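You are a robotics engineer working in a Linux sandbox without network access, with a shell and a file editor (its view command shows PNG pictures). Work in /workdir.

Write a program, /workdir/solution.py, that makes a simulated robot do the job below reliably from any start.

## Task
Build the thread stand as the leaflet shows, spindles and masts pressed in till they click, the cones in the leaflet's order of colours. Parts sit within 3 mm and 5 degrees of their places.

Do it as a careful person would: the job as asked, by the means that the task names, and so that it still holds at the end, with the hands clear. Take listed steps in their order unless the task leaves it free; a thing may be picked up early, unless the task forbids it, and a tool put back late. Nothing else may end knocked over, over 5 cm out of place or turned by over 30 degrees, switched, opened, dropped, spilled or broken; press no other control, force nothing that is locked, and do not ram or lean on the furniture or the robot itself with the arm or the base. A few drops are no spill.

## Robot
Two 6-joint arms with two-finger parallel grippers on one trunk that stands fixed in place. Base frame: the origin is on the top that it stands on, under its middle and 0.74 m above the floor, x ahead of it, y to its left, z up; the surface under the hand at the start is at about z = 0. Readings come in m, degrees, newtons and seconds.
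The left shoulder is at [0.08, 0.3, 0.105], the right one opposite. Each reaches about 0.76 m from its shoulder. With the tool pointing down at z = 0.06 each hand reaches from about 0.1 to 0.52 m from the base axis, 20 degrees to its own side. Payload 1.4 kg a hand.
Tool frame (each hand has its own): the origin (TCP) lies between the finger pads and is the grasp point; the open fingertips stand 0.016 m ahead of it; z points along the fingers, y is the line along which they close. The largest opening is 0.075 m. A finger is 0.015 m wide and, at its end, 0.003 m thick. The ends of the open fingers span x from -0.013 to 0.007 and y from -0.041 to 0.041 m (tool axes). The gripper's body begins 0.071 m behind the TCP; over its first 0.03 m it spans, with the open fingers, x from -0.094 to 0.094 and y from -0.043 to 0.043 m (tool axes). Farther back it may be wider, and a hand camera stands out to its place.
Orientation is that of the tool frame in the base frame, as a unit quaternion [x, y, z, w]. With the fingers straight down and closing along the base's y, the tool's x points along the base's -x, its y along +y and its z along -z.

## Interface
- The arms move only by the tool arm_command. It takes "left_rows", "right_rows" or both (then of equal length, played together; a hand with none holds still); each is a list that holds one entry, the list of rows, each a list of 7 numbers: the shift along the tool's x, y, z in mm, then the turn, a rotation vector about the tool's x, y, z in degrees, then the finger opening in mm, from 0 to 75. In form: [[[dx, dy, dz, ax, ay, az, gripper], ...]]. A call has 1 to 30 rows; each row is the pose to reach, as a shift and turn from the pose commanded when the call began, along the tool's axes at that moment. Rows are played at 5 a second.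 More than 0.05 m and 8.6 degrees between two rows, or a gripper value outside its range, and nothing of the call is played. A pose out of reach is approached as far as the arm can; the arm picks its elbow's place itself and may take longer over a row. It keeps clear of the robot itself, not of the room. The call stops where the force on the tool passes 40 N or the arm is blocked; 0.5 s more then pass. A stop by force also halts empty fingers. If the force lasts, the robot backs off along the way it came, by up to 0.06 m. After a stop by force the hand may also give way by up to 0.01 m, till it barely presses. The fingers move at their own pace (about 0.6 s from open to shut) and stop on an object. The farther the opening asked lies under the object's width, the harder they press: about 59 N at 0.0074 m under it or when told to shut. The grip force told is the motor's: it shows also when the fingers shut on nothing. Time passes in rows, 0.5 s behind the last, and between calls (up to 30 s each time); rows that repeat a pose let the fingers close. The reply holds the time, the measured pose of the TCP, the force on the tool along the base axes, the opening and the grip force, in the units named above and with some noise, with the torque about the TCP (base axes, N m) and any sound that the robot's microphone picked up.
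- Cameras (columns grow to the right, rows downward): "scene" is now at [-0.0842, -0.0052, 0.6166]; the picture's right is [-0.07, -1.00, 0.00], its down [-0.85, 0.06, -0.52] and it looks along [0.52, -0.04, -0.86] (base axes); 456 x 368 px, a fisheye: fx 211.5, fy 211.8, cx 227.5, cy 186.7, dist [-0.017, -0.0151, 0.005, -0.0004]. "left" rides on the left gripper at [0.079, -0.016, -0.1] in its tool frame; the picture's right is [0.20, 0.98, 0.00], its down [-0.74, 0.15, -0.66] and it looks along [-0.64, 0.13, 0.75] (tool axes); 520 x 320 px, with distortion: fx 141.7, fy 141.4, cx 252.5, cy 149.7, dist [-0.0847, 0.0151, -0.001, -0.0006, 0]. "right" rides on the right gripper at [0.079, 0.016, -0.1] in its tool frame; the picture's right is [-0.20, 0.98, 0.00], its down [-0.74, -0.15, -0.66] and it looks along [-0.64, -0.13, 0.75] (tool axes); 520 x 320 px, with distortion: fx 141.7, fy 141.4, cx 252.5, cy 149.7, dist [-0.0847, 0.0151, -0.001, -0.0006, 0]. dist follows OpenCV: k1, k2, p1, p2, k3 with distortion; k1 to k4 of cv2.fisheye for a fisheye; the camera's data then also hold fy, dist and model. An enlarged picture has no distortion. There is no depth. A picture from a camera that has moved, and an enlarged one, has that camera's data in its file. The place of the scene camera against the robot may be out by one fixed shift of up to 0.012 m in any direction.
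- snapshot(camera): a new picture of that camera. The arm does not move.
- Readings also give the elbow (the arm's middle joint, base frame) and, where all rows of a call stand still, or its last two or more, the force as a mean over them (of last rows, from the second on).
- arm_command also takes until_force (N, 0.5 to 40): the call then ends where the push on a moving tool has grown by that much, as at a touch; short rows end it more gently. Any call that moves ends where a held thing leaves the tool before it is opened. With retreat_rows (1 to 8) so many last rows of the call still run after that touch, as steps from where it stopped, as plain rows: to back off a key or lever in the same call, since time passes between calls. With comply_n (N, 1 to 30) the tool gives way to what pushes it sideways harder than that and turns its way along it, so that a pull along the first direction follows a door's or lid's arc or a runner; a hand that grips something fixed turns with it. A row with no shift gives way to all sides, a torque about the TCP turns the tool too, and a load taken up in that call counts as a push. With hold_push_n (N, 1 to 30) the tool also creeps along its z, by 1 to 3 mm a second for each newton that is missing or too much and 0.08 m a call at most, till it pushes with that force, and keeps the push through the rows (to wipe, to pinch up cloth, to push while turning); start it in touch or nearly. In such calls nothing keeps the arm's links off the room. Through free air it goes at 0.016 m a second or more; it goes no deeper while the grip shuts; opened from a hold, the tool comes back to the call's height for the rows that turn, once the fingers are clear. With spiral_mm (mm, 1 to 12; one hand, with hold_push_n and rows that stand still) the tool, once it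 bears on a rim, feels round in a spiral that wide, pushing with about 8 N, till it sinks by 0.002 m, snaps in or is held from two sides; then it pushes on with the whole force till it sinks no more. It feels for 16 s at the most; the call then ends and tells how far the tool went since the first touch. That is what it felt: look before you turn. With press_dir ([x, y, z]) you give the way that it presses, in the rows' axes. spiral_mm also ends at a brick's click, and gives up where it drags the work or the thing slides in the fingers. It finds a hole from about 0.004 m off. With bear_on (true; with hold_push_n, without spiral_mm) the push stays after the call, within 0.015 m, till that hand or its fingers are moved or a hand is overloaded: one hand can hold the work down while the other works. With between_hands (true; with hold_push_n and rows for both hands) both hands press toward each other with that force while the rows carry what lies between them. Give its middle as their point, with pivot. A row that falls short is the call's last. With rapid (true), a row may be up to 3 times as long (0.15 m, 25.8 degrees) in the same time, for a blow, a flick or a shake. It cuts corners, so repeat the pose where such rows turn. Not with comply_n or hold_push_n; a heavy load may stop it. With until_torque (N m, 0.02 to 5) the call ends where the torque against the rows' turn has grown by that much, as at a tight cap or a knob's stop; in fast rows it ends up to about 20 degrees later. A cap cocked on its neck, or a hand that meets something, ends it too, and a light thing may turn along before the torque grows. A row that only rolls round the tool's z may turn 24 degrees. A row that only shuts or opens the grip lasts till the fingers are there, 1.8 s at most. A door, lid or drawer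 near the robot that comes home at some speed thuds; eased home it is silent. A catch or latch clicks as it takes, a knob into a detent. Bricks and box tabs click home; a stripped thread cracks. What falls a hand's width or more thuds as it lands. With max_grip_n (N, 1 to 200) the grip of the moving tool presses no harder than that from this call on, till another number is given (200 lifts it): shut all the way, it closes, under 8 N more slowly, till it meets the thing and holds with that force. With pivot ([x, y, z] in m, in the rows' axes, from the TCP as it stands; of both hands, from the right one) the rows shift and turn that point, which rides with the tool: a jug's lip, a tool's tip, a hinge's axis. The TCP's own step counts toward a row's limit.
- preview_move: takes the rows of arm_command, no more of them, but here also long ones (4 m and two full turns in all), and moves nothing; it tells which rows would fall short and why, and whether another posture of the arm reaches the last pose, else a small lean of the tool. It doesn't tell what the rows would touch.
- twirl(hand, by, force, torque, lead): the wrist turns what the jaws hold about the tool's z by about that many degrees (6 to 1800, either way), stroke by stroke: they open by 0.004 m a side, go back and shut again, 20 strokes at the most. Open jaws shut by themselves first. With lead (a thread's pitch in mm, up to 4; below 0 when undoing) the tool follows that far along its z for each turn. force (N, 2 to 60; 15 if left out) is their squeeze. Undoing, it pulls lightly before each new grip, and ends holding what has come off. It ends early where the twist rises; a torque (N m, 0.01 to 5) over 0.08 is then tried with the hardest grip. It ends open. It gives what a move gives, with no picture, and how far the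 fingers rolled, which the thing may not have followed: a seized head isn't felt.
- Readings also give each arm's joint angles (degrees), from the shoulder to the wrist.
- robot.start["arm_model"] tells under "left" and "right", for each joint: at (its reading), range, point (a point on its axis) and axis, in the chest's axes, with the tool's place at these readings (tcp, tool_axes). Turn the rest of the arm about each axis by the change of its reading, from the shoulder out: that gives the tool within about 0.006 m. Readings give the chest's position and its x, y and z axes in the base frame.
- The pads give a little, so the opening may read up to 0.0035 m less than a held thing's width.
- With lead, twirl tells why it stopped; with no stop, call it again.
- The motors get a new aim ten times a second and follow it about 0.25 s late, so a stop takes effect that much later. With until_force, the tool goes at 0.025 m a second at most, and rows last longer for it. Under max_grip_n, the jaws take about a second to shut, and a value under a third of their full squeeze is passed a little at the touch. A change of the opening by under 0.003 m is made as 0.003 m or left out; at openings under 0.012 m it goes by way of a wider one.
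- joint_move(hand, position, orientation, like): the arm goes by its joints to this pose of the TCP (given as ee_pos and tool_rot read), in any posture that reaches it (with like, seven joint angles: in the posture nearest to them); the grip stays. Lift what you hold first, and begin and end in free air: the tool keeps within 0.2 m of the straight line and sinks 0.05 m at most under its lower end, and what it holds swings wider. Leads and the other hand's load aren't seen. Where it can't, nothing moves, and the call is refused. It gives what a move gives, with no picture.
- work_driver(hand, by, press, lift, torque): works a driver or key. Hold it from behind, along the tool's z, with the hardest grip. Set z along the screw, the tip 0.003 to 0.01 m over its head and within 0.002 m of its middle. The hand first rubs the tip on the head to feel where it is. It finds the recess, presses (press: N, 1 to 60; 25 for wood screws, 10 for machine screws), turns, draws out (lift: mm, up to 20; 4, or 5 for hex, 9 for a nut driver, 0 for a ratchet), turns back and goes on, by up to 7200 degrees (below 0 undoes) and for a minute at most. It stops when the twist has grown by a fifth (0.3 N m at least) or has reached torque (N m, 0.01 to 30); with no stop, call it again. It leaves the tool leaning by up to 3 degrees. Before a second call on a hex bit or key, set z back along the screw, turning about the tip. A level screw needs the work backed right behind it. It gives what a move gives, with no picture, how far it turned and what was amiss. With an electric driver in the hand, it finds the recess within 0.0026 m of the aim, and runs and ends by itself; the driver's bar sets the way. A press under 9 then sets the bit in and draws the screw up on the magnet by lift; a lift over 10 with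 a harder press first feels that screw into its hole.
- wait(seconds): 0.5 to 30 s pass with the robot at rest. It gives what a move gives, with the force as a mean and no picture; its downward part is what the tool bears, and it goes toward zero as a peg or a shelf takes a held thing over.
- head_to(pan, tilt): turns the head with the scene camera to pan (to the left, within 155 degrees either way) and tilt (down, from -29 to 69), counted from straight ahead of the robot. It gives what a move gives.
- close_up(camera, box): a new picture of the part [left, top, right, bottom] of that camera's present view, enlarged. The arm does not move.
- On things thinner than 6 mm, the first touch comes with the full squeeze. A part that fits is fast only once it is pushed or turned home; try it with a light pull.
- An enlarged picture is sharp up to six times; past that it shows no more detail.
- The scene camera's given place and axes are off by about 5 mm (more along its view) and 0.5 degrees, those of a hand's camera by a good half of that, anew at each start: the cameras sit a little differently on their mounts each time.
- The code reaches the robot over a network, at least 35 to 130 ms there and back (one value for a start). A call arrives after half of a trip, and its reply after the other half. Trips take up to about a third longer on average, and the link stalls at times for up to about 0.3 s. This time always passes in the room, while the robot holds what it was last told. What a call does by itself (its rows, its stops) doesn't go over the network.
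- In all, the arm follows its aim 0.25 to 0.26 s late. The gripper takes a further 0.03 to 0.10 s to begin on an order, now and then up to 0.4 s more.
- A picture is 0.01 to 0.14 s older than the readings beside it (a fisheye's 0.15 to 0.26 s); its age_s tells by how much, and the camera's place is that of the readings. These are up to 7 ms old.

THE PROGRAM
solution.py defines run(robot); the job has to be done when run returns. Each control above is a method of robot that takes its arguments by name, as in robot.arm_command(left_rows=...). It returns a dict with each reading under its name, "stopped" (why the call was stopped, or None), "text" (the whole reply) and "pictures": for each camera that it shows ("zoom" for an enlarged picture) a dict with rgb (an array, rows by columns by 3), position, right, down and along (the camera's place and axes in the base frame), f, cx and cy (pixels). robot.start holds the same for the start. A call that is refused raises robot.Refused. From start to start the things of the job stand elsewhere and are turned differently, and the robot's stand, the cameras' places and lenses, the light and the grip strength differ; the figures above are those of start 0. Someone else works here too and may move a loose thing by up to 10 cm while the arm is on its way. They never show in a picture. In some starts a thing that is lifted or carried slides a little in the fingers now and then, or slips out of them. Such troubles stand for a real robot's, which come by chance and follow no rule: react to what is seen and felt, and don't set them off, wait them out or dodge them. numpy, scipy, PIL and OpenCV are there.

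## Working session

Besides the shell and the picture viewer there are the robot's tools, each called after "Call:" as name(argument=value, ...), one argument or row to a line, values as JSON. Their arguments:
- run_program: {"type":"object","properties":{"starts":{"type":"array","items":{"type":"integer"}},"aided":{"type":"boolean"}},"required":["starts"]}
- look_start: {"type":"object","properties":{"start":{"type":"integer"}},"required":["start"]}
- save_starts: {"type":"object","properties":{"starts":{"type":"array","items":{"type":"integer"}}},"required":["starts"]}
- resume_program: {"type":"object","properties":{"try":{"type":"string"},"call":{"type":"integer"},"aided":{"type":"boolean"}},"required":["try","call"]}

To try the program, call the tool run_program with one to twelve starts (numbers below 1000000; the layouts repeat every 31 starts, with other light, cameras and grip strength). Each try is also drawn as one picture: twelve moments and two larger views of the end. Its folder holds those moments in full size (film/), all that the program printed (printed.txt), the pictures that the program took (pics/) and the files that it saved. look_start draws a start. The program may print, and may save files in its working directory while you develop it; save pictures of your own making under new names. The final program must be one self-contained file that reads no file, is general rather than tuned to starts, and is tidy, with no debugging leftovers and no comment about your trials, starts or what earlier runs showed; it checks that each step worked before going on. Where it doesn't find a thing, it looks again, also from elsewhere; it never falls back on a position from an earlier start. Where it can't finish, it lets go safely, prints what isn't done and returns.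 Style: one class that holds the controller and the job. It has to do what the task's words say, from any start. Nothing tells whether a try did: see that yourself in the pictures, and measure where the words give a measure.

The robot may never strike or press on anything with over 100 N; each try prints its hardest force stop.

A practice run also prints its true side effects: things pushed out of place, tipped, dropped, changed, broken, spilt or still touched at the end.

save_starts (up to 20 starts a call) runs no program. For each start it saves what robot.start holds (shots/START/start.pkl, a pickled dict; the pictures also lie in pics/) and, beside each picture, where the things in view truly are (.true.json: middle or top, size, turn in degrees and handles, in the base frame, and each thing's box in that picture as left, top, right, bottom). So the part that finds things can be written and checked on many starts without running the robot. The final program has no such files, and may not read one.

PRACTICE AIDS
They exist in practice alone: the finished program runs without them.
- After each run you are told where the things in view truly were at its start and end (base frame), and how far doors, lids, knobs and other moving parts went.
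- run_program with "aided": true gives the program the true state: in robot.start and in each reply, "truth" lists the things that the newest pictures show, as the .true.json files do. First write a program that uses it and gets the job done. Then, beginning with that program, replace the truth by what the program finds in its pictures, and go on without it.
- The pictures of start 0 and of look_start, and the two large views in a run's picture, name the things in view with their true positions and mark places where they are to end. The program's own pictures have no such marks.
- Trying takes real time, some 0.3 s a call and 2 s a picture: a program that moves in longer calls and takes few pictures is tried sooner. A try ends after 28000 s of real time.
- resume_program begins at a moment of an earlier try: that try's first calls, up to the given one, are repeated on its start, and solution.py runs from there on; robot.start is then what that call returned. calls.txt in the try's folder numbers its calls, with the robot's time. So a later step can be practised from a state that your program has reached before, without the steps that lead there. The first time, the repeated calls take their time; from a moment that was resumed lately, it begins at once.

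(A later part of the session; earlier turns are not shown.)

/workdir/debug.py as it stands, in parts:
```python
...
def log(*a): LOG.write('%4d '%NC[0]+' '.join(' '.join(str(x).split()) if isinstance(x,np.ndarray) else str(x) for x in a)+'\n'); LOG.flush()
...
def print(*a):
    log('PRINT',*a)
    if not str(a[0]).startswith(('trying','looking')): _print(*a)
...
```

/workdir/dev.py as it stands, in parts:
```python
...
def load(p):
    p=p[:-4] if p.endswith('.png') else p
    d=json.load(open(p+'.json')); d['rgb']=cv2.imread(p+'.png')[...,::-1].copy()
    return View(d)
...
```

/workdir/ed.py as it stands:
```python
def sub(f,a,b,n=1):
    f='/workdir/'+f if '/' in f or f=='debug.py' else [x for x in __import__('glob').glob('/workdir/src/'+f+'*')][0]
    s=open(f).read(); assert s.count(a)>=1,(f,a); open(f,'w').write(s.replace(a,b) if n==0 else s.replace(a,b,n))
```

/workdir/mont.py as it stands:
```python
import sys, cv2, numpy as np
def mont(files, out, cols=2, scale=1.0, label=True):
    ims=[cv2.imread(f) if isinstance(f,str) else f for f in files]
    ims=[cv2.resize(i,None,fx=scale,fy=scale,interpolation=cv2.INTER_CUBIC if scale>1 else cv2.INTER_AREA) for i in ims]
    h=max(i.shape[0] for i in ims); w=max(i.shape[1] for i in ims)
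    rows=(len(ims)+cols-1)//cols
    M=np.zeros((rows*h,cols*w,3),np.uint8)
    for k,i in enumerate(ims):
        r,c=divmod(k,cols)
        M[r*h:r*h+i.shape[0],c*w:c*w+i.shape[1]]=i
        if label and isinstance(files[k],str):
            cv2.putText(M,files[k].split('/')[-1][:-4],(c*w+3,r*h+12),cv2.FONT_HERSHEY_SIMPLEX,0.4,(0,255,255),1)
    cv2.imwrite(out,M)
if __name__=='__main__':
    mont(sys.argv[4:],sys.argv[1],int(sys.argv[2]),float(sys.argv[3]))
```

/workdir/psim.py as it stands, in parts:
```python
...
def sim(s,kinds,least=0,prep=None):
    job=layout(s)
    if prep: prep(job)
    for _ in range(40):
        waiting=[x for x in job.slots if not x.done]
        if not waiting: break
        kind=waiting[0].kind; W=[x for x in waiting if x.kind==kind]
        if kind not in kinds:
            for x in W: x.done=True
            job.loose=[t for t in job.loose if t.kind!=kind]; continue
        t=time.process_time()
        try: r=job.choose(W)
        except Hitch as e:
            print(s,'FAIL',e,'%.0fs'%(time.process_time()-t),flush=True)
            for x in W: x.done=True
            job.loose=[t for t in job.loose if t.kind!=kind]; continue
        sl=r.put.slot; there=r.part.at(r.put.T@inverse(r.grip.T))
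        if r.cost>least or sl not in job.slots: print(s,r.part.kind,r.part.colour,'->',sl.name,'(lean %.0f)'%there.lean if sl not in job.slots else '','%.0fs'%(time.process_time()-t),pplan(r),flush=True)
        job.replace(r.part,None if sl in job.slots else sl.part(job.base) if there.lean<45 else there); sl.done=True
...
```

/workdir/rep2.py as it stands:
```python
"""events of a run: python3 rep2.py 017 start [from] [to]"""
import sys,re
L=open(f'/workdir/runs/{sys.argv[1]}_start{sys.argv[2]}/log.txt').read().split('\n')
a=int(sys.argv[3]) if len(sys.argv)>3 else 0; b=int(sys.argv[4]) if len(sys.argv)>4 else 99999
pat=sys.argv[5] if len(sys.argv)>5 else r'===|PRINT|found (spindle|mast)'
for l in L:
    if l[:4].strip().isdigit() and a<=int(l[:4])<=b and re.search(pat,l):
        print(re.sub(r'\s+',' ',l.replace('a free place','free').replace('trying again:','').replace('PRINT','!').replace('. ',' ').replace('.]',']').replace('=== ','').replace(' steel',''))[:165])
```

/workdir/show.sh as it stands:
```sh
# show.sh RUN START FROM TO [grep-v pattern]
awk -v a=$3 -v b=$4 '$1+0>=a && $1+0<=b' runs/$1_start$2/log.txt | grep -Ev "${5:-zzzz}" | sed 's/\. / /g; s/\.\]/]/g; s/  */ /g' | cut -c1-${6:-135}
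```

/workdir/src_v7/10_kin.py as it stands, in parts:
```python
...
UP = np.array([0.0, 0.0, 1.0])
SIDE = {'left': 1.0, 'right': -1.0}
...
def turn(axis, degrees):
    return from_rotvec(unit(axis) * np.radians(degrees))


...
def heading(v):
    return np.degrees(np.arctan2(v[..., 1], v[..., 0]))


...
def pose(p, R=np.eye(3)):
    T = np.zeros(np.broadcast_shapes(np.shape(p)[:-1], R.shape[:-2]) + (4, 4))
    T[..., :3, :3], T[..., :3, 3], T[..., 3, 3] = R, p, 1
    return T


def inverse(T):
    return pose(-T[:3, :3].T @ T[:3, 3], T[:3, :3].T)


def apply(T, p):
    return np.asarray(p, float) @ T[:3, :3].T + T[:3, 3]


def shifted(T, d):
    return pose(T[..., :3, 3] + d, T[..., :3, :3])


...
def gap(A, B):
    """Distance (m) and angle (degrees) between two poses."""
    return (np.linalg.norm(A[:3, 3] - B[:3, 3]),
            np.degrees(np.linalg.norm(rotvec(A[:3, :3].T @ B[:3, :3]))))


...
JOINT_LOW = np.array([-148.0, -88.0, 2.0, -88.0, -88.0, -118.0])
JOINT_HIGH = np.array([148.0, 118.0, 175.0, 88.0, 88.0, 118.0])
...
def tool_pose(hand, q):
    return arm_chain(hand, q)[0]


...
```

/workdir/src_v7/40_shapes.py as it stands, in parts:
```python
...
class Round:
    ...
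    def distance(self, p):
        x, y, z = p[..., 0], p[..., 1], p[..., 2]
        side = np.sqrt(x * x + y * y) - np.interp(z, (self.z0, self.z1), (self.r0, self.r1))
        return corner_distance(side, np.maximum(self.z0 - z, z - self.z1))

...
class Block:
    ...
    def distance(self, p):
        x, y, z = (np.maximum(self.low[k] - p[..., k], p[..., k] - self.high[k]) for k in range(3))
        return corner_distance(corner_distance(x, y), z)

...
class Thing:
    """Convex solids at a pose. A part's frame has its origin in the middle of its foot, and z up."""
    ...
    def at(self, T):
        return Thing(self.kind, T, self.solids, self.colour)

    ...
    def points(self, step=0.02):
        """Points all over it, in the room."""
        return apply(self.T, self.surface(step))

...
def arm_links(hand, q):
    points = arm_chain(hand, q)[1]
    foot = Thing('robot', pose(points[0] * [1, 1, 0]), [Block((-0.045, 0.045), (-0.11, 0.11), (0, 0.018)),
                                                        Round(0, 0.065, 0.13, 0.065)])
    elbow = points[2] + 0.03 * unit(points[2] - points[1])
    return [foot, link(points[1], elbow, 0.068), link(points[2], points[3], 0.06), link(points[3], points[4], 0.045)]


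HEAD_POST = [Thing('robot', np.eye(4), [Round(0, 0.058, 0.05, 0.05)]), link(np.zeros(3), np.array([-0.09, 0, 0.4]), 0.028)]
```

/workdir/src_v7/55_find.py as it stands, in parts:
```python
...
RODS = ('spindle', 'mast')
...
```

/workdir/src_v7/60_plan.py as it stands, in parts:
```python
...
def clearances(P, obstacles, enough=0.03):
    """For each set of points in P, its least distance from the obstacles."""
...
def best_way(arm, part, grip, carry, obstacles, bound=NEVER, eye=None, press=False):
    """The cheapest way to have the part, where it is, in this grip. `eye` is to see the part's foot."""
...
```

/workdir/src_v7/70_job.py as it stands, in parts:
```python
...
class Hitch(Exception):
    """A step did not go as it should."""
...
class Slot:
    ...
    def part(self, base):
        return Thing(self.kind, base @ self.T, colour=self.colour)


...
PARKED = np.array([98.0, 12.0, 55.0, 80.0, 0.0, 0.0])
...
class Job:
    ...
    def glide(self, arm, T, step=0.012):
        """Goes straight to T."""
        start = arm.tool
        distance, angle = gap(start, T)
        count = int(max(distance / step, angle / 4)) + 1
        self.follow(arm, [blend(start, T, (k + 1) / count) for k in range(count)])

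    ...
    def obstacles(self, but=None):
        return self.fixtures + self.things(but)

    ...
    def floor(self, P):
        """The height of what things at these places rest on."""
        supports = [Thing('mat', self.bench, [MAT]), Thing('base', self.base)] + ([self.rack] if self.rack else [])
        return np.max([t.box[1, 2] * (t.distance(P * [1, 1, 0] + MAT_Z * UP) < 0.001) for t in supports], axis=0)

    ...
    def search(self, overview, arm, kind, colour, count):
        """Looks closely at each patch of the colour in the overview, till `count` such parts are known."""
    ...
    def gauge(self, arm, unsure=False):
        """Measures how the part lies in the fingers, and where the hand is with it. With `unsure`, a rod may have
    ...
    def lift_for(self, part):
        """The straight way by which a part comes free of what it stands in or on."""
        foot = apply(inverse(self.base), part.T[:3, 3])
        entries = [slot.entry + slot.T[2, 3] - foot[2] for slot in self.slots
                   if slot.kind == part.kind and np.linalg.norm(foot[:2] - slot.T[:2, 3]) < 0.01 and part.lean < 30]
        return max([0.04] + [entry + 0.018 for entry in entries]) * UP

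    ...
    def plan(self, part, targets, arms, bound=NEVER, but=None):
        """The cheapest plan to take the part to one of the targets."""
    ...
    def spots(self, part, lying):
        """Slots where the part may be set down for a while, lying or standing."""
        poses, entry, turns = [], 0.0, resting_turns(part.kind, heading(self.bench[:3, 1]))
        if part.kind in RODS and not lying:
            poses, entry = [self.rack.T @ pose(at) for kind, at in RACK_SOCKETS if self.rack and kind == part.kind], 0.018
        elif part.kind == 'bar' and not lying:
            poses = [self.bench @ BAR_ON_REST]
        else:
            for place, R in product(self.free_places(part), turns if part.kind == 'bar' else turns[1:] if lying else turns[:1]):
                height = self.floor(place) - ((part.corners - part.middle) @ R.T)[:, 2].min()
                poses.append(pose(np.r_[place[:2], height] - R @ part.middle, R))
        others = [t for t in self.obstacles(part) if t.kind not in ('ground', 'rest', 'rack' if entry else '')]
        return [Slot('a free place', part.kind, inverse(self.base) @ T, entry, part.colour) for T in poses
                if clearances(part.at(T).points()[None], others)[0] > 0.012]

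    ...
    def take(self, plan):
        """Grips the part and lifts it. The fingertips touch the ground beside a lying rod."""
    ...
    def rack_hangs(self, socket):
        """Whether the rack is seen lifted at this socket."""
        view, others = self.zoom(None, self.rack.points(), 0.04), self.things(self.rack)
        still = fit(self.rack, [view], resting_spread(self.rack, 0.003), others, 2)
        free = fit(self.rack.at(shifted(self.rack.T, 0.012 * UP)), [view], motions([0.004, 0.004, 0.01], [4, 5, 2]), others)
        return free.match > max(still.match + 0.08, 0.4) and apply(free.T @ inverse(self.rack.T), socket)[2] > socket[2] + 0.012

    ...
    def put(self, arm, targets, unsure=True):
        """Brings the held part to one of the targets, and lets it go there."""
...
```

View /workdir/view/a.png

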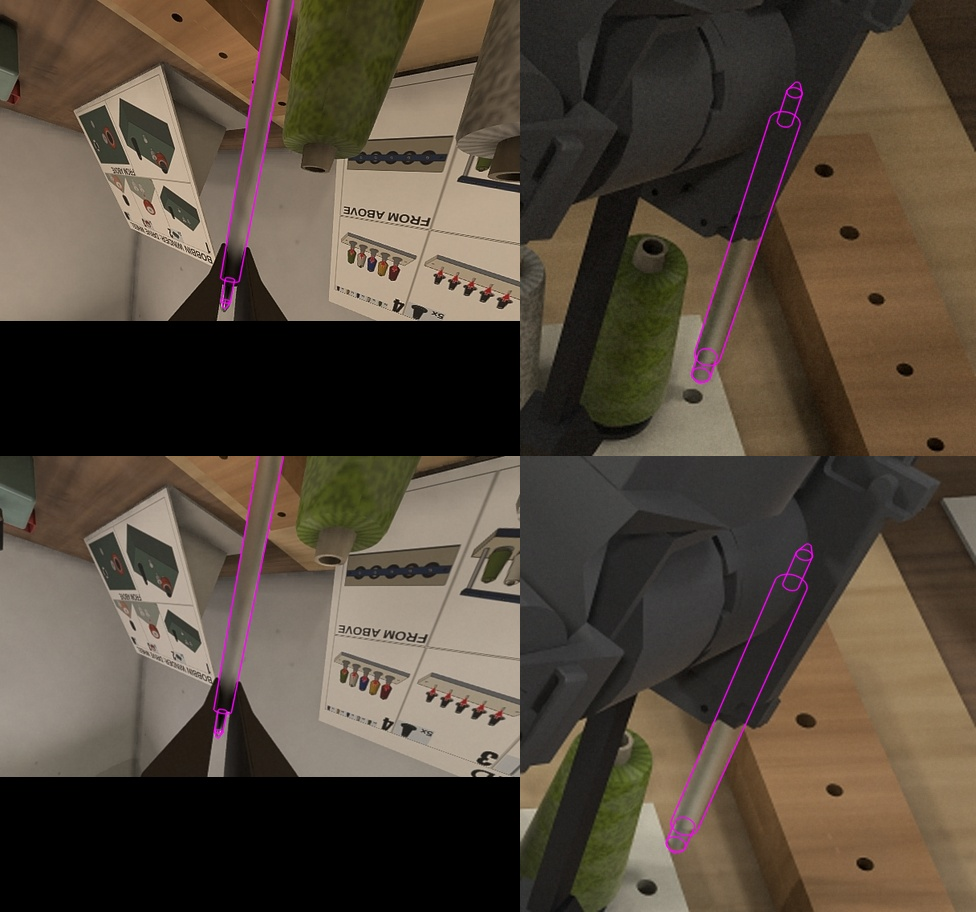

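```bash
cd /workdir && python3 - <<'E'
from dev import *
np.set_printoptions(precision=2)
D=pickle.load(open('runs/020_start97/dyn.pkl','rb'))
for d in D:
    if 1061<=d[0]<=1069 or 1103<=d[0]<=1106: print(d[0],d[2],'cmd-q',d[2]-d[3],'F',d[8])
print(JOINT_LOW,JOINT_HIGH)
E
sh show.sh 020 112 927 990 'track|hover|glimpse|travel|rested' 130 | head -24; python3 rep2.py 020 95 875 1200 '===|AIM|dip|PRINT' | head -30
```

```text
1061 [-64.61  33.65  68.29   7.69  11.79  -8.54] cmd-q [ 0.18  0.53 -1.49  0.32 -0.2  -0.25] F [-0.9  3.1 -3.1]
1062 [-64.65  33.03  69.09   7.15  11.79  -7.83] cmd-q [ 0.15 -0.07 -0.62 -0.26 -0.22  0.07] F [ 0.9 -2.2 -0.5]
1063 [-64.66  33.    69.09   7.35  11.79  -8.49] cmd-q [ 0.13 -0.11 -0.61 -0.15 -0.14 -0.37] F [-0.1  0.8 -1.1]
1064 [-64.66  33.    69.09   7.48  11.79  -8.43] cmd-q [ 0.13 -0.11 -0.61 -0.01 -0.14 -0.31] F [-0.8 -0.3 -0.9]
1065 [-64.66  33.    69.09   7.6   11.79  -8.43] cmd-q [ 0.04 -0.1  -0.64  0.16  0.03 -0.33] F [ 0.  -1.4  0.1]
1066 [-64.66  33.    69.09   7.69  11.79  -8.41] cmd-q [ 0.04 -0.07 -0.69  0.27  0.03 -0.31] F [ 0.4 -0.6  1. ]
1067 [-64.66  32.98  69.09   7.77  11.79  -8.41] cmd-q [ 0.06 -0.14 -0.6   0.27 -0.04 -0.3 ] F [-0.2 -0.6  0.1]
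1068 [-64.66  32.98  69.09   7.97  11.79  -8.41] cmd-q [ 0.04 -0.11 -0.66  0.13 -0.05 -0.32] F [-0.1 -0.3 -0.6]
1069 [-64.66  32.98  69.09   8.09  11.79  -8.7 ] cmd-q [ 0.07 -0.09 -0.65  0.24 -0.12 -0.6 ] F [ 0.6 -3.1 -0.1]
1103 [-64.96  32.95  69.86   6.16  11.76  -7.77] cmd-q [-0.06 -0.15 -0.45 -0.55 -0.34  0.26] F [-0.9  1.2 -1.8]
1104 [-64.96  34.8   69.86   6.16  11.76  -7.77] cmd-q [-0.12  1.12 -0.59 -0.19 -0.11  0.12] F [-0.5  0.   0.6]
1105 [-65.13  34.03  72.61   3.39  12.57  -8.05] cmd-q [-0.24  0.28  0.17 -0.02  0.57 -0.04] F [ 0.5 -1.6  1.5]
1106 [-65.05  33.94  67.69   8.09  12.55  -7.73] cmd-q [-0.18  0.24 -1.72  0.58  0.36  0.09] F [-1.3  2.2 -1.3]
[-148.  -88.    2.  -88.  -88. -118.] [148. 118. 175.  88.  88. 118.]
 927 fit mast d [ 3.7 -5.3 0.6] [-2.1 -1.3 0.1] m 0.58 s 0.41 dr [-0.6 -1 0.3] nv 2 c [ 341.6 -303.3 142.8] lean 3.9 TE none
 928 reg False [0 0 0] 5
 930 fit mast d [-1.7 1.6 -0.8] [ 0.6 0.6 -0.1] m 0.57 s 0.43 dr [-0.3 -0 -0.2] nv 2 c [ 340.2 -300.3 141.5] lean 0.8 TE none
 931 AIM mast 2
 931 reg False [0 0 0] 5
 933 fit mast d [0 0 0] [0 0 0] m 0.56 s 0.41 dr [0 0 0] nv 2 c [ 340 -300.4 141.2] lean 0.8 TE none
 934 glide [ 332.4 -286.9 178 ] err [ 0.9 -3.7 -1.1] F [ 1.3 -3.5 1.1] w 9.6
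 942 settle 8 [-0.5 -0 3.1]
 943 reg False [0 0 0] 5
 945 fit mast d [ 1 -1 0.6] [-0.4 -0.4 -0.1] m 0.61 s 0.41 dr [-0.1 -0.5 0.3] nv 2 c [ 341.9 -298 118.4] lean 0.7 TE none
 952 settle 7 [-0.2 0.5 0.7]
 953 reg False [0 0 0] 5
 955 fit mast d [-0.1 0.1 0.3] [-0.1 -0 -0 ] m 0.63 s 0.41 dr [0.3 0.3 0.2] nv 2 c [ 340.6 -297.5 118.2] lean 0.5 TE none
 956 dip [ 0.5 -0.4 4.5] -> [ 0.4 -1.4 3.3]
 957 glide [ 332.8 -287.5 160.5] err [ 2.8 -7.7 12.8] F [0.3 0.1 1.6] w 9.6
 958 glide [ 332.8 -287.5 178.5] err [ 1.8 -3.6 7.1] F [-2.3 4.5 -3.6] w 9.6
 959 AIM mast 2
 959 reg False [0 0 0] 5
 961 fit mast d [-0.3 0.8 -0.3] [ 0.2 -0 -0 ] m 0.62 s 0.41 dr [-0.2 -0.3 -0.1] nv 2 c [ 341.8 -298.8 128.8] lean 1.0 TE none
 962 glide [ 332.8 -287.2 177.5] err [ 1.7 -3.8 4.7] F [ 0.5 -3.2 0.5] w 9.6
 970 settle 8 [-0.6 0.8 -1 ]
 970 reg False [0 0 0] 5
 972 fit mast d [ 0.1 -0 0.1] [-0.1 -0.1 -0 ] m 0.62 s 0.41 dr [ 0.7 0.9 -0 ] nv 2 c [ 341 -297.9 121.9] lean 0.7 TE none
 980 settle 8 [-0.5 2.8 -3.7]
 877 mast -> mast 2 1s cost 8.3 left [311 158 11] lean 90 grip 70/141 | take 1.2 p[351 199 27] hd -134 tilt 20 open 35 | put 4.2 p[ 343 -239 155] hd -49 tilt 70
 892 AIM mast 2
 936 dip [ 0.7 -0.6 9.4] -> [ 0.6 -1.7 5.3]
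 939 AIM mast 2
 972 dip [ 0.6 -0.6 9.8] -> [ 0.6 1.2 -0.1]
 975 AIM mast 2
 987 dip [-0.4 0.4 7.3] -> [-0.9 0.4 4 ]
 990 AIM mast 2
1020 dip [ 1.1 -0.4 8.8] -> [ 0.5 -0.8 4.1]
1023 AIM mast 2
1045 dip [-0 0.6 4.5] -> [-0 1 2.8]
1048 AIM mast 2
1097 dip [ 0.2 -1.6 8.8] -> [-0.4 -0.7 3.3]
1100 AIM mast 2
1151 dip [-1.7 -0 8.6] -> [-0.4 -0.3 5.5]
1158 ! the left arm stopped: stopped in row 2 (left hand): the arm was blocked; the commanded pose is now the measured one
1186 cone blue -> cone 3 0s cost 1.5 right [351 -96 77] lean 1 grip 20/76 | take 0.4 p[ 350 -101 105] hd 73 tilt 20 open 59 | put 0.4 p[ 350 -100 110] hd 61 tilt 20
```

```bash
cd /workdir && sh show.sh 020 74 385 393 'track|hover|glimpse' 140; echo; sh show.sh 020 94 251 336 'track|hover|glimpse|reg|TE none|settle' 140 | head -64
```

```text
 385 travel right p[ 322 -135 120] hd 32 tilt 0 err [ 0.5 -1.1 1.5] 0.1s
 386 reg True [-0.2 0.8 0.3] 1
 388 rested [ 338.8 -124.8 33.1] lean 90 m 0.60 TE [-1.5 -0.4 0.1] 90
 388 fit spindle d [-0 0.5 0.1] [ 0.1 -0.1 0 ] m 0.68 s 1.00 dr [-0.2 -2.5 -0.7] nv 2 c [ 338.8 -124.3 33 ] lean 90.1 TE [-1.6 0.1 0 ] 90
 388 fit spindle d [-0.6 -0.5 -0.1] [-0.1 -0 -0 ] m 0.67 s 1.00 dr [ 1.8 -1.2 0.1] nv 2 c [ 334 -127.4 32.9] lean 90.1 TE [-6.4 -3.1 -0.1] 9
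 389 glide [ 322.6 -136.9 102.5] err [-0.3 0.3 -1.2] F [1.4 0.9 1.8] w 30.7
 390 glide [ 322.6 -136.9 57.5] err [-1.6 -1.2 0.5] F [-0.7 0.3 1.1] w 30.7
 391 settle 1 [ 1 0.6 -0.4]
 392 glide [ 322.6 -136.9 42.2] err [3.1 1.8 7.2] F [0.5 0.9 6.3] w 30.7
 393 fingers 0.0
 393 PRINT trying again: the fingers did not close on the spindle

 251 PRINT trying again: the held thing left the tool (forced)
 252 fingers 29.7
 254 travel right p[ 8 -667 289] hd -98 tilt 33 err [ 1.1 0.2 -1.3] 0.1s
 257 fit rack d [-0.3 -0.2 0 ] [0 0 0.1] m 0.63 s 1.00 dr [0 0 0] nv 1 c [ 363.9 -356.5 21 ] lean 0.0 
 264 insp spindle d [ 0.1 -0 1 ] lean 0.4 match 0.66 seen 0.69
 264 insp spindle d [ 0 -0.1 -0 ] lean 0.2 match 0.64 seen 0.68
 264 insp spindle d [ 0.1 -0.2 1 ] lean 0.3 match 0.67 seen 0.67
 264 insp spindle d [ 0 -0.3 1 ] lean 0.1 match 0.72 seen 0.69
 264 === spindle steel -> spindle 5 0s cost 0.8 right [ 363 -223 70] lean 1 grip 15/82 | take 0.0 p[ 363 -224 102] hd 23 tilt 15 open 30 | p
 265 travel right p[ 345 -232 174] hd 23 tilt 15 err [ 0.9 -1.3 -0.9] 0.0s
 269 glide [ 350.3 -229.1 156.3] err [-0.2 0.2 0 ] F [ 0.2 -0.2 1.2] w 29.7
 270 glide [ 361.1 -224.4 112.9] err [-0.1 -0.4 -1.6] F [ 1.1 -1.1 1.3] w 29.7
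 271 glide [ 363.8 -223.2 102 ] err [-0.6 -0.6 -0.9] F [0.9 0.4 0.9] w 29.7
 272 fingers 4.6
 273 glide [ 363.4 -223.8 140.7] err [ 1.4 -0.1 -0.4] F [ 0.8 0.2 -1.1] w 4.6
 274 travel right p[ 363 -223 129] hd 50 tilt 15 err [-0.4 -0.9 -1.5] 0.0s
 278 AIM spindle 5
 282 glide [ 363 -221.8 122 ] err [-1.7 -0.5 -2 ] F [3.1 0.7 1.5] w 4.6
 306 dip [0.9 1 6.3] -> [-2.6 0.6 -7.5]
 307 glide [ 363.4 -221.5 106.1] err [-0.5 -0.1 -2.6] F [2.5 0.7 0.5] w 4.6
 308 press [-1.1 -0.6 -1.2] F [1.8 1 3.6] w 4.6
 309 press [-1.1 -0.7 -6.4] F [0.6 0 6.2] w 4.6
 310 press [-1.2 -0.7 -8.3] F [ 1.2 0.7 11.3] w 4.6
 311 press [-1.1 -1 -7.8] F [-1.5 -0.2 0.5] w 4.6
 312 glide [ 363.4 -221.5 124.1] err [-0.6 -0.2 -1.5] F [-2.7 -0.5 -2.2] w 4.6
 313 AIM spindle 5
 320 dip [0.7 0.2 5.3] -> [-1.2 0.2 -4.9]
 321 glide [ 362.5 -222 107.5] err [-0.9 -0.6 -2.1] F [3.1 0.8 0.4] w 4.6
 322 press [-1.5 -0.6 2.7] F [2.5 0.4 8.5] w 4.6
 323 press [-1.6 -0.9 2.5] F [ 0.8 -0.1 9.1] w 4.6
 324 press [-1.6 -1 2.1] F [ 0.5 0.7 13 ] w 4.6
 325 press [-1.8 -0.9 1.8] F [-0.5 -0.6 15.2] w 4.6
 326 press [-1.8 -1 1.6] F [ 0.7 0.1 19.1] w 4.6
 327 press [-1.6 -1.5 1.5] F [-0.6 -0.5 20 ] w 4.6
 328 press [-2.9 -1.6 -0 ] F [ 0.3 -0.6 22.9] w 4.6
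 329 press [-4 -1.6 -3.6] F [ 0.5 -0.6 23.9] w 4.6
 330 press [ -0.1 2.9 -10.6] F [ 0.5 1.3 25 ] w 4.6
 331 press [ 3.7 3.9 -5.3] F [-1 -0.1 4 ] w 4.6
 332 glide [ 362.5 -222 125.5] err [ 0.2 1 -2.7] F [ 0.3 -0.4 -1.5] w 4.6
 332 PRINT trying again: spindle 5 does not click, so it may be upside down
 333 PRINT trying again: the spindle cannot be put down in this grip
 334 PRINT trying again: the spindle cannot be put down in this grip
 335 PRINT trying again: the spindle cannot be put down in this grip
 336 glide [ 363.4 -221.5 117.3] err [-0.3 -0.3 -2.1] F [3.3 1.8 0.1] w 4.6
```

```bash
cd /workdir && sh show.sh 020 94 258 320 'track|hover|glimpse|reg|insp|glide|press|travel' 150 | grep -E 'fit|settle' | tail -16; python3 -c "
import cv2,numpy as np,glob
F=sorted(glob.glob('runs/020_start94/dbg/*spindle.jpg')); n=lambda f:int(f.split('/')[-1][:4])
a=[cv2.imread([f for f in F if n(f)<=k][-1]) for k in (268,305,319)]
cv2.imwrite('view/a.png',cv2.resize(np.vstack(a),None,fx=0.8,fy=0.8))"
```

```text
 261 fit spindle d [-0 0.2 -0 ] [-1.4 -0.2 0 ] m 0.23 s 0.70 dr [0 0 0] nv 1 c [ 363.7 -355.1 70.5] lean 1.4 TE none
 262 fit spindle d [0.2 0.6 0.1] [ 0.9 -4.1 -0 ] m 0.32 s 0.69 dr [0 0 0] nv 1 c [ 402.5 -356.7 70.5] lean 4.2 TE none
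 263 fit spindle d [-0 -0.2 0 ] [ 0.9 0.2 -0 ] m 0.70 s 0.74 dr [0 0 0] nv 1 c [ 363.1 -223.4 70.5] lean 1.0 TE none
 268 fit spindle d [ 0.2 -0.1 0.1] [ 0.1 0.1 -0 ] m 0.70 s 0.73 dr [ 0.2 0.9 -0 ] nv 2 c [ 363.4 -223.5 70.6] lean 1.0 TE none
 271 settle 0 [0.6 0.6 0.9]
 277 fit spindle d [-0.7 -0.7 -3.4] [ 0.2 0.1 -0 ] m 0.54 s 0.60 dr [ 0 0 -0] nv 2 c [ 361.6 -224.7 93.4] lean 0.3 TE none
 281 fit spindle d [ 0.2 0.2 -0.7] [ 0.2 -0.3 0 ] m 0.55 s 0.61 dr [0 0 0] nv 2 c [ 361.6 -224.7 92.6] lean 0.2 TE none
 287 settle 5 [0.3 0.1 0 ]
 290 fit spindle d [ 0.4 0.3 -1.9] [ 0.1 -0.1 0 ] m 0.61 s 0.62 dr [-0.1 0 -0.1] nv 2 c [ 363.2 -221.9 85.9] lean 1.3 TE none
 297 settle 7 [ 0.2 -0.1 -0.3]
 300 fit spindle d [-0.3 -0.2 -0.1] [-0.1 0.2 0 ] m 0.57 s 0.62 dr [-0 -0 0] nv 2 c [ 362.4 -222.8 86.1] lean 1.0 TE none
 302 settle 2 [ 0.2 -0.1 0.2]
 305 fit spindle d [0.4 0.4 0.7] [ 0.5 -0.5 0.1] m 0.58 s 0.63 dr [-0.1 0 -0.1] nv 2 c [ 362.6 -222.1 86.8] lean 1.7 TE none
 316 fit spindle d [ 0.9 1.2 -1.2] [ 0.5 -0 0.1] m 0.60 s 0.62 dr [-0 0 -0] nv 2 c [ 364 -222.6 86 ] lean 0.4 TE none
 316 settle 0 [0.1 0.1 0.1]
 319 fit spindle d [-0 -0 -0.2] [-0 0 0] m 0.61 s 0.62 dr [-0 0 -0] nv 2 c [ 364 -222.5 85.9] lean 0.4 TE none
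```

View /workdir/view/a.png

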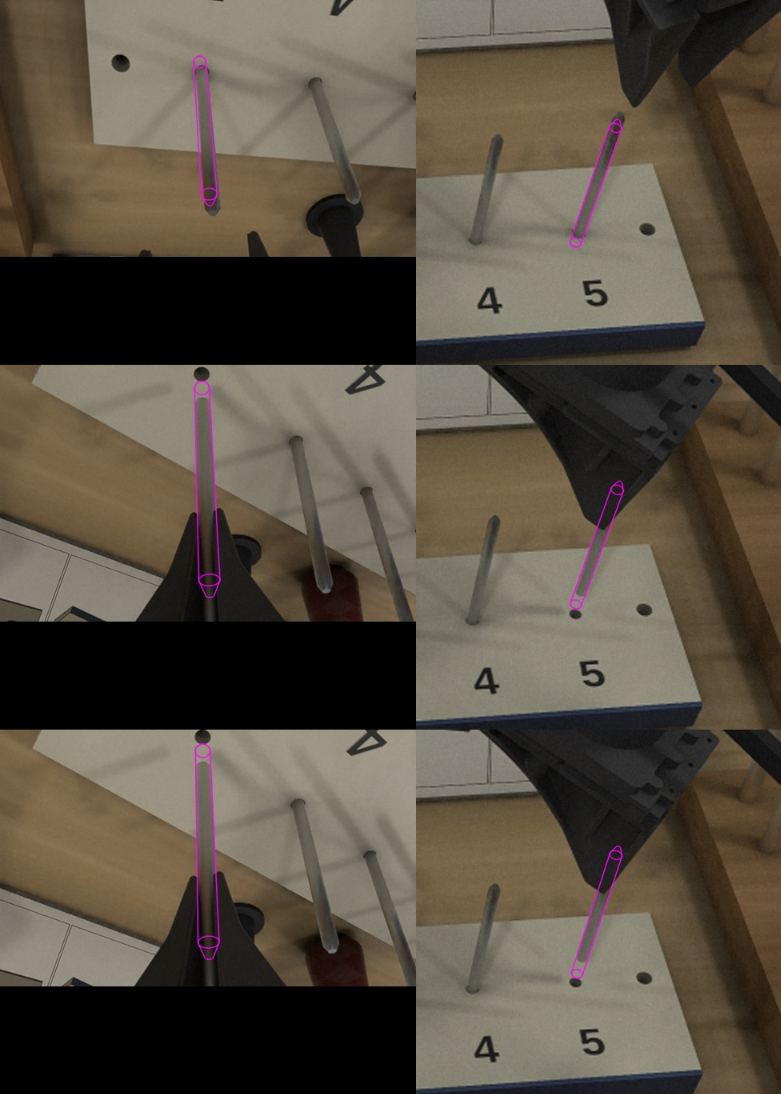

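```bash
cd /workdir && python3 - <<'E'
import glob,re
n=0;picks=0
for d in sorted(glob.glob('runs/0[12]*_start*')):
    try: L=open(d+'/log.txt').read().split('\n')
    except: continue
    picks+=sum('===' in l for l in L)
    for i,l in enumerate(L):
        if 'TEXT' in l and 'left the tool' in l:
            k=[x for x in L[:i] if '===' in x]; k=k[-1] if k else '0 === ? ? ? ?'
            prev=[x.split()[1] for x in L[:i] if len(x.split())>1 and x.split()[1] in('fingers','glide','travel','AIM','dip','press','settle')][-3:]
            print(d[5:],l[:4],k.split()[2],re.search(r'row \d+',l).group(0),prev,'thud' in l); n+=1
print(n,picks)
E
sh show.sh 020 94 462 478 'track|hover|glimpse|rested' 150 | head -24
```

```text
011_start11  494 FILL row 5 ['glide', 'settle', 'fingers'] False
011_start12  410 FILL row 8 ['settle', 'fingers', 'glide'] False
014_start14  249 holder row 1 ['glide', 'glide', 'settle'] False
014_start14  267 holder row 1 ['glide', 'glide', 'settle'] False
014_start4  266 holder row 1 ['glide', 'glide', 'settle'] False
015_start12  251 holder row 1 ['settle', 'fingers', 'glide'] False
015_start12  527 cone row 5 ['glide', 'settle', 'fingers'] False
015_start6  166 mast row 5 ['settle', 'fingers', 'glide'] False
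018_start64  349 spindle row 5 ['settle', 'glide', 'fingers'] False
018_start64  929 cone row 5 ['glide', 'settle', 'fingers'] False
018_start80 1028 spindle row 5 ['settle', 'glide', 'fingers'] False
018_start80 1763 holder row 1 ['glide', 'glide', 'settle'] False
020_start110  681 cone row 5 ['glide', 'settle', 'fingers'] False
020_start112  691 mast row 4 ['fingers', 'glide', 'glide'] False
14 1176
 463 travel right p[ 374 -173 121] hd -99 tilt 0 err [-0.1 -0.1 9.8] 0.1s
 464 reg True [ 0 -0.5 0.5] 1
 466 fit spindle d [ 0.5 0.3 -0.1] [-0 0 0.8] m 0.68 s 0.96 dr [ 2.6 -0.3 -0 ] nv 2 c [ 372.5 -172.3 32.9] lean 90.0 TE [ 9.1 -8 -31.1] 1
 466 fit spindle d [-0.1 -0.5 0 ] [-0 -0.1 -0 ] m 0.66 s 0.96 dr [ 2.7 -0.2 -0.2] nv 2 c [ 373 -168.8 32.9] lean 90.0 TE [ 9.6 -4.5 -31.1] 1
 467 glide [ 375.6 -169.4 102.2] err [ 0.4 -5.1 27.8] F [ 2.3 0.5 18 ] w 29.7
 468 glide [ 375.6 -169.5 57.2] err [ 8 -6 66.3] F [-4.4 -2 30.5] w 29.7
 476 settle 8 [ -8.1 7.7 -65.7]
 477 TEXT ['stopped in row 23 (right hand): the force on the tool passed its limit at 64 N (the readings are from after the stop); the commanded pose 
 477 PRINT trying again: the right arm stopped: stopped in row 23 (right hand): the force on the tool passed its limit at 64 N (the readings are from 
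 478 fingers 30.1
```

```bash
cd /workdir && python3 - <<'E'
from ed import sub
# field of view
sub('60','''    return np.clip(np.transpose([(0.025 - aside) / 0.02, (65 - across) / 40]), 0, 1) @ [3, 1.5] + 4 * np.clip(1.2 - past / 0.01, 0, 1)
''','''    _, down, ahead = apply(inverse(arm.mount), foot)
    faults = np.broadcast_arrays((0.025 - aside) / 0.02, (65 - across) / 40, 1.2 - past / 0.01, 8 * (abs(down) / ahead - 0.9))
    return [3, 1.5, 4, 14] @ np.clip(faults, 0, 1)
''')
sub('60',"if screens else 1.0","if screens else 1")
# supports count as ground
sub('70','''        best, obstacles, lift = None, self.obstacles(but or part), self.lift_for(part)
''','''        best, obstacles, lift = None, self.obstacles(but or part), self.lift_for(part)
        beside = [Thing('ground', t.T, t.solids) if t.kind in ('base', 'rack') and part.lean > 45
                  and t.distance(part.centre) < 0.015 and t.box[1, 2] < part.centre[2] else t for t in obstacles]
''')
sub('70',"best_way(arm, part, grip, lift, obstacles, left - least)","best_way(arm, part, grip, lift, beside, left - least)")
# free places in view
sub('70','''        merit = np.minimum(room, 0.09) - 0.3 * np.maximum(reach - 0.04, 0)
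''','''        parked = [link for hand in SIDE for link in arm_links(hand, parked_joints(hand))]
        in_view = clearances(np.linspace(places, self.scene.eye, 24, axis=1), parked + HEAD_POST, 0.04)
        merit = np.minimum(room, 0.09) - 0.3 * np.maximum(reach - 0.04, 0) + 2 * in_view
''')
sub('70',"PARKED = np.array([98.0, 12.0, 55.0, 80.0, 0.0, 0.0])\n","")
sub('70',"[arm_links(hand, PARKED)[0] for hand in SIDE]","[arm_links(hand, parked_joints(hand))[0] for hand in SIDE]")
sub('70',"tool_pose(arm.hand, PARKED * [SIDE[arm.hand], 1, 1, 1, 1, 1])","tool_pose(arm.hand, parked_joints(arm.hand))")
sub('70','''SQUEEZE = {''','''def parked_joints(hand):
    return np.array([98.0 * SIDE[hand], 12, 55, 80, 0, 0])


SQUEEZE = {''')
# blocked on the way down
sub('70','''            self.glide(arm, shifted(T, share * plan.take.free))
''','''            self.glide(arm, shifted(T, share * plan.take.free))
            if gap(arm.tool, shifted(T, share * plan.take.free))[0] > 0.009:
                arm.halted = True
                raise Hitch(f'something is in the way to the {part.kind}')
''')
# unsure
sub('70','''        start, in_rack = arm.tool, self.rack and part.kind in RODS and self.rack.distance(part.T[:3, 3]) < -0.005
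        if in_rack:''','''        start = arm.tool
        if self.in_rack(part):''')
sub('70',"        if in_rack and self.rack_hangs(","        if self.in_rack(part) and self.rack_hangs(")
sub('70','''    def lift(self, arm, part, carry):''','''    def in_rack(self, part):
        return bool(self.rack) and part.kind in RODS and self.rack.distance(part.T[:3, 3]) < -0.005

    def lift(self, arm, part, carry):''')
sub('70',"self.put(arm, plan.targets, plan.part.lean > 45)","self.put(arm, plan.targets, not self.in_rack(plan.part))")
sub('70','''            self.glide(arm, shifted(seat, (slot.entry + 0.008) * UP), 0.007)
        raise''','''            unsure = slot.pressed and (arm.presses > 0 or tries % 3 == 2)
            self.glide(arm, shifted(seat, (slot.entry + (0.025 if unsure else 0.008)) * UP), 0.007)
            if unsure:
                self.gauge(arm, unsure)
        raise''')
sub('70',"if arm.presses > 1:","if arm.presses > 2:")
E
cat > t51.py <<'E'
from psim import *
s=int(sys.argv[1]); kind=sys.argv[2]; rng=np.random.default_rng(int(sys.argv[3]))
for n in range(int(sys.argv[4])):
    def prep(job):
        rods=[t for t in job.loose if t.kind==kind]
        if kind=='mast': job.slots[15].done=True
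        else:
            for x in job.slots[:4]: x.done=True
        job.loose=[t for t in job.loose if t.kind!=kind and (t.kind!='cone' or kind=='spindle') and (t.kind not in('spindle','holder') or kind=='spindle')]
        r=rods[-1]
        for _ in range(999):
            c=r.centre+np.r_[rng.normal(size=2)*0.07,0]; c[2]=job.floor(c)+r.corners[:,0].max()
            R=turn(UP,rng.uniform(0,360))@turn([0,1,0],90); p=r.at(pose(c-R@r.middle,R))
            if min(t.distance(p.points(0.005)).min() for t in job.obstacles())>-0.0005: break
        print('--',(c*1000).round(),'hd %.0f'%heading(R[:,2])); job.loose.append(p)
    sim(s,[kind],-1,prep)
E
sed -i 's/there=r.part.at(r.put.T@inverse(r.grip.T))$/there=r.part.at(r.put.T@inverse(r.grip.T))/' psim.py
export OMP_NUM_THREADS=1; (python3 t51.py 0 mast 1 5 > a.txt 2>&1 & python3 t51.py 12 mast 2 5 > b.txt 2>&1; wait); cat a.txt b.txt | sed 's/\. / /g; s/\.\]/]/g; s/  */ /g; s/ steel//; s/a free place/free/' | cut -c1-175
```

```text
-- [ 520 -356 41] hd -166
0 mast -> free (lean 90) 10s cost 16.7 right [ 520 -356 41] lean 90 grip 80/117 | take 0.5 p[ 488 -364 55] hd 14 tilt 10 o35 | put 12.6 p[174 -92 19] hd 135 tilt 10
0 mast -> mast 2 1s cost 8.2 right [151 -68 6] lean 90 grip 65/87 | take 2.1 p[153 -70 21] hd 135 tilt 25 o35 | put 2.8 p[ 358 -273 101] hd 40 tilt 65
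-- [ 448 -369 41] hd 109
0 mast -> mast 2 1s cost 8.5 right [ 448 -369 41] lean 90 grip 60/89 | take 3.0 p[ 446 -364 58] hd -71 tilt 30 o35 | put 2.2 p[ 360 -275 103] hd 50 tilt 60
-- [ 445 -376 41] hd -90
0 mast -> mast 2 7s cost 10.4 right [ 445 -376 41] lean 90 grip 65/87 | take 4.4 p[ 443 -379 57] hd 74 tilt 26 o26 | put 2.8 p[ 358 -273 101] hd 40 tilt 65
-- [ 470 -343 41] hd -11
0 mast -> free (lean 90) 10s cost 14.7 right [ 470 -343 41] lean 90 grip 100/113 | take 0.5 p[ 498 -348 55] hd -11 tilt 10 o35 | put 11.2 p[179 -68 19] hd -0 tilt 10
0 mast -> mast 2 0s cost 7.0 right [151 -68 6] lean 90 grip 65/87 | take 0.9 p[154 -68 21] hd 180 tilt 25 o35 | put 2.8 p[ 358 -273 101] hd 40 tilt 65
-- [ 511 -350 41] hd -53
0 mast -> free (lean 90) 10s cost 16.9 right [ 511 -350 41] lean 90 grip 100/113 | take 2.8 p[ 527 -374 55] hd -15 tilt 13 o26 | put 11.2 p[179 -68 19] hd -0 tilt 10
0 mast -> mast 2 0s cost 7.0 right [151 -68 6] lean 90 grip 65/87 | take 0.9 p[154 -68 21] hd 180 tilt 25 o35 | put 2.8 p[ 358 -273 101] hd 40 tilt 65
-- [ 325 -274 36] hd -98
12 mast -> mast 2 9s cost 11.7 right [ 325 -274 36] lean 90 grip 60/89 | take 5.7 p[ 322 -279 51] hd 69 tilt 31 o20 | put 2.8 p[ 356 -317 103] hd 50 tilt 60
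-- [ 509 -377 41] hd -81
12 mast -> free (lean 90) 11s cost 23.6 right [ 509 -377 41] lean 90 grip 90/80 | take 3.3 p[ 506 -373 55] hd 9 tilt 8 o26 | put 16.5 p[271 110 25] hd -90 tilt 0
12 mast -> mast 2 7s cost 9.4 right [267 110 12] lean 90 grip 65/87 | take 2.8 p[263 110 27] hd -0 tilt 25 o35 | put 3.3 p[ 354 -315 101] hd 40 tilt 65
-- [ 425 -345 11] hd 170
12 mast -> free (lean 90) 11s cost 22.8 right [ 425 -345 11] lean 90 grip 70/85 | take 4.7 p[ 424 -343 25] hd -31 tilt 21 o26 | put 13.7 p[266 110 25] hd -0 tilt 20
12 mast -> mast 2 6s cost 9.4 right [267 110 12] lean 90 grip 65/87 | take 2.8 p[263 110 27] hd -0 tilt 25 o35 | put 3.3 p[ 354 -315 101] hd 40 tilt 65
-- [ 555 -391 11] hd -115
12 mast -> free (lean 90) 10s cost 26.7 right [ 555 -391 11] lean 90 grip 55/89 | take 8.4 p[ 551 -395 25] hd 53 tilt 36 o20 | put 14.2 p[261 110 25] hd -0 tilt 35
12 mast -> mast 2 7s cost 9.4 right [267 110 12] lean 90 grip 65/87 | take 2.8 p[263 110 27] hd -0 tilt 25 o35 | put 3.3 p[ 354 -315 101] hd 40 tilt 65
-- [ 466 -383 41] hd -139
12 mast -> mast 2 7s cost 9.7 right [ 466 -383 41] lean 90 grip 50/93 | take 4.4 p[ 459 -389 57] hd 41 tilt 40 o35 | put 2.3 p[ 356 -317 107] hd 50 tilt 50
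```

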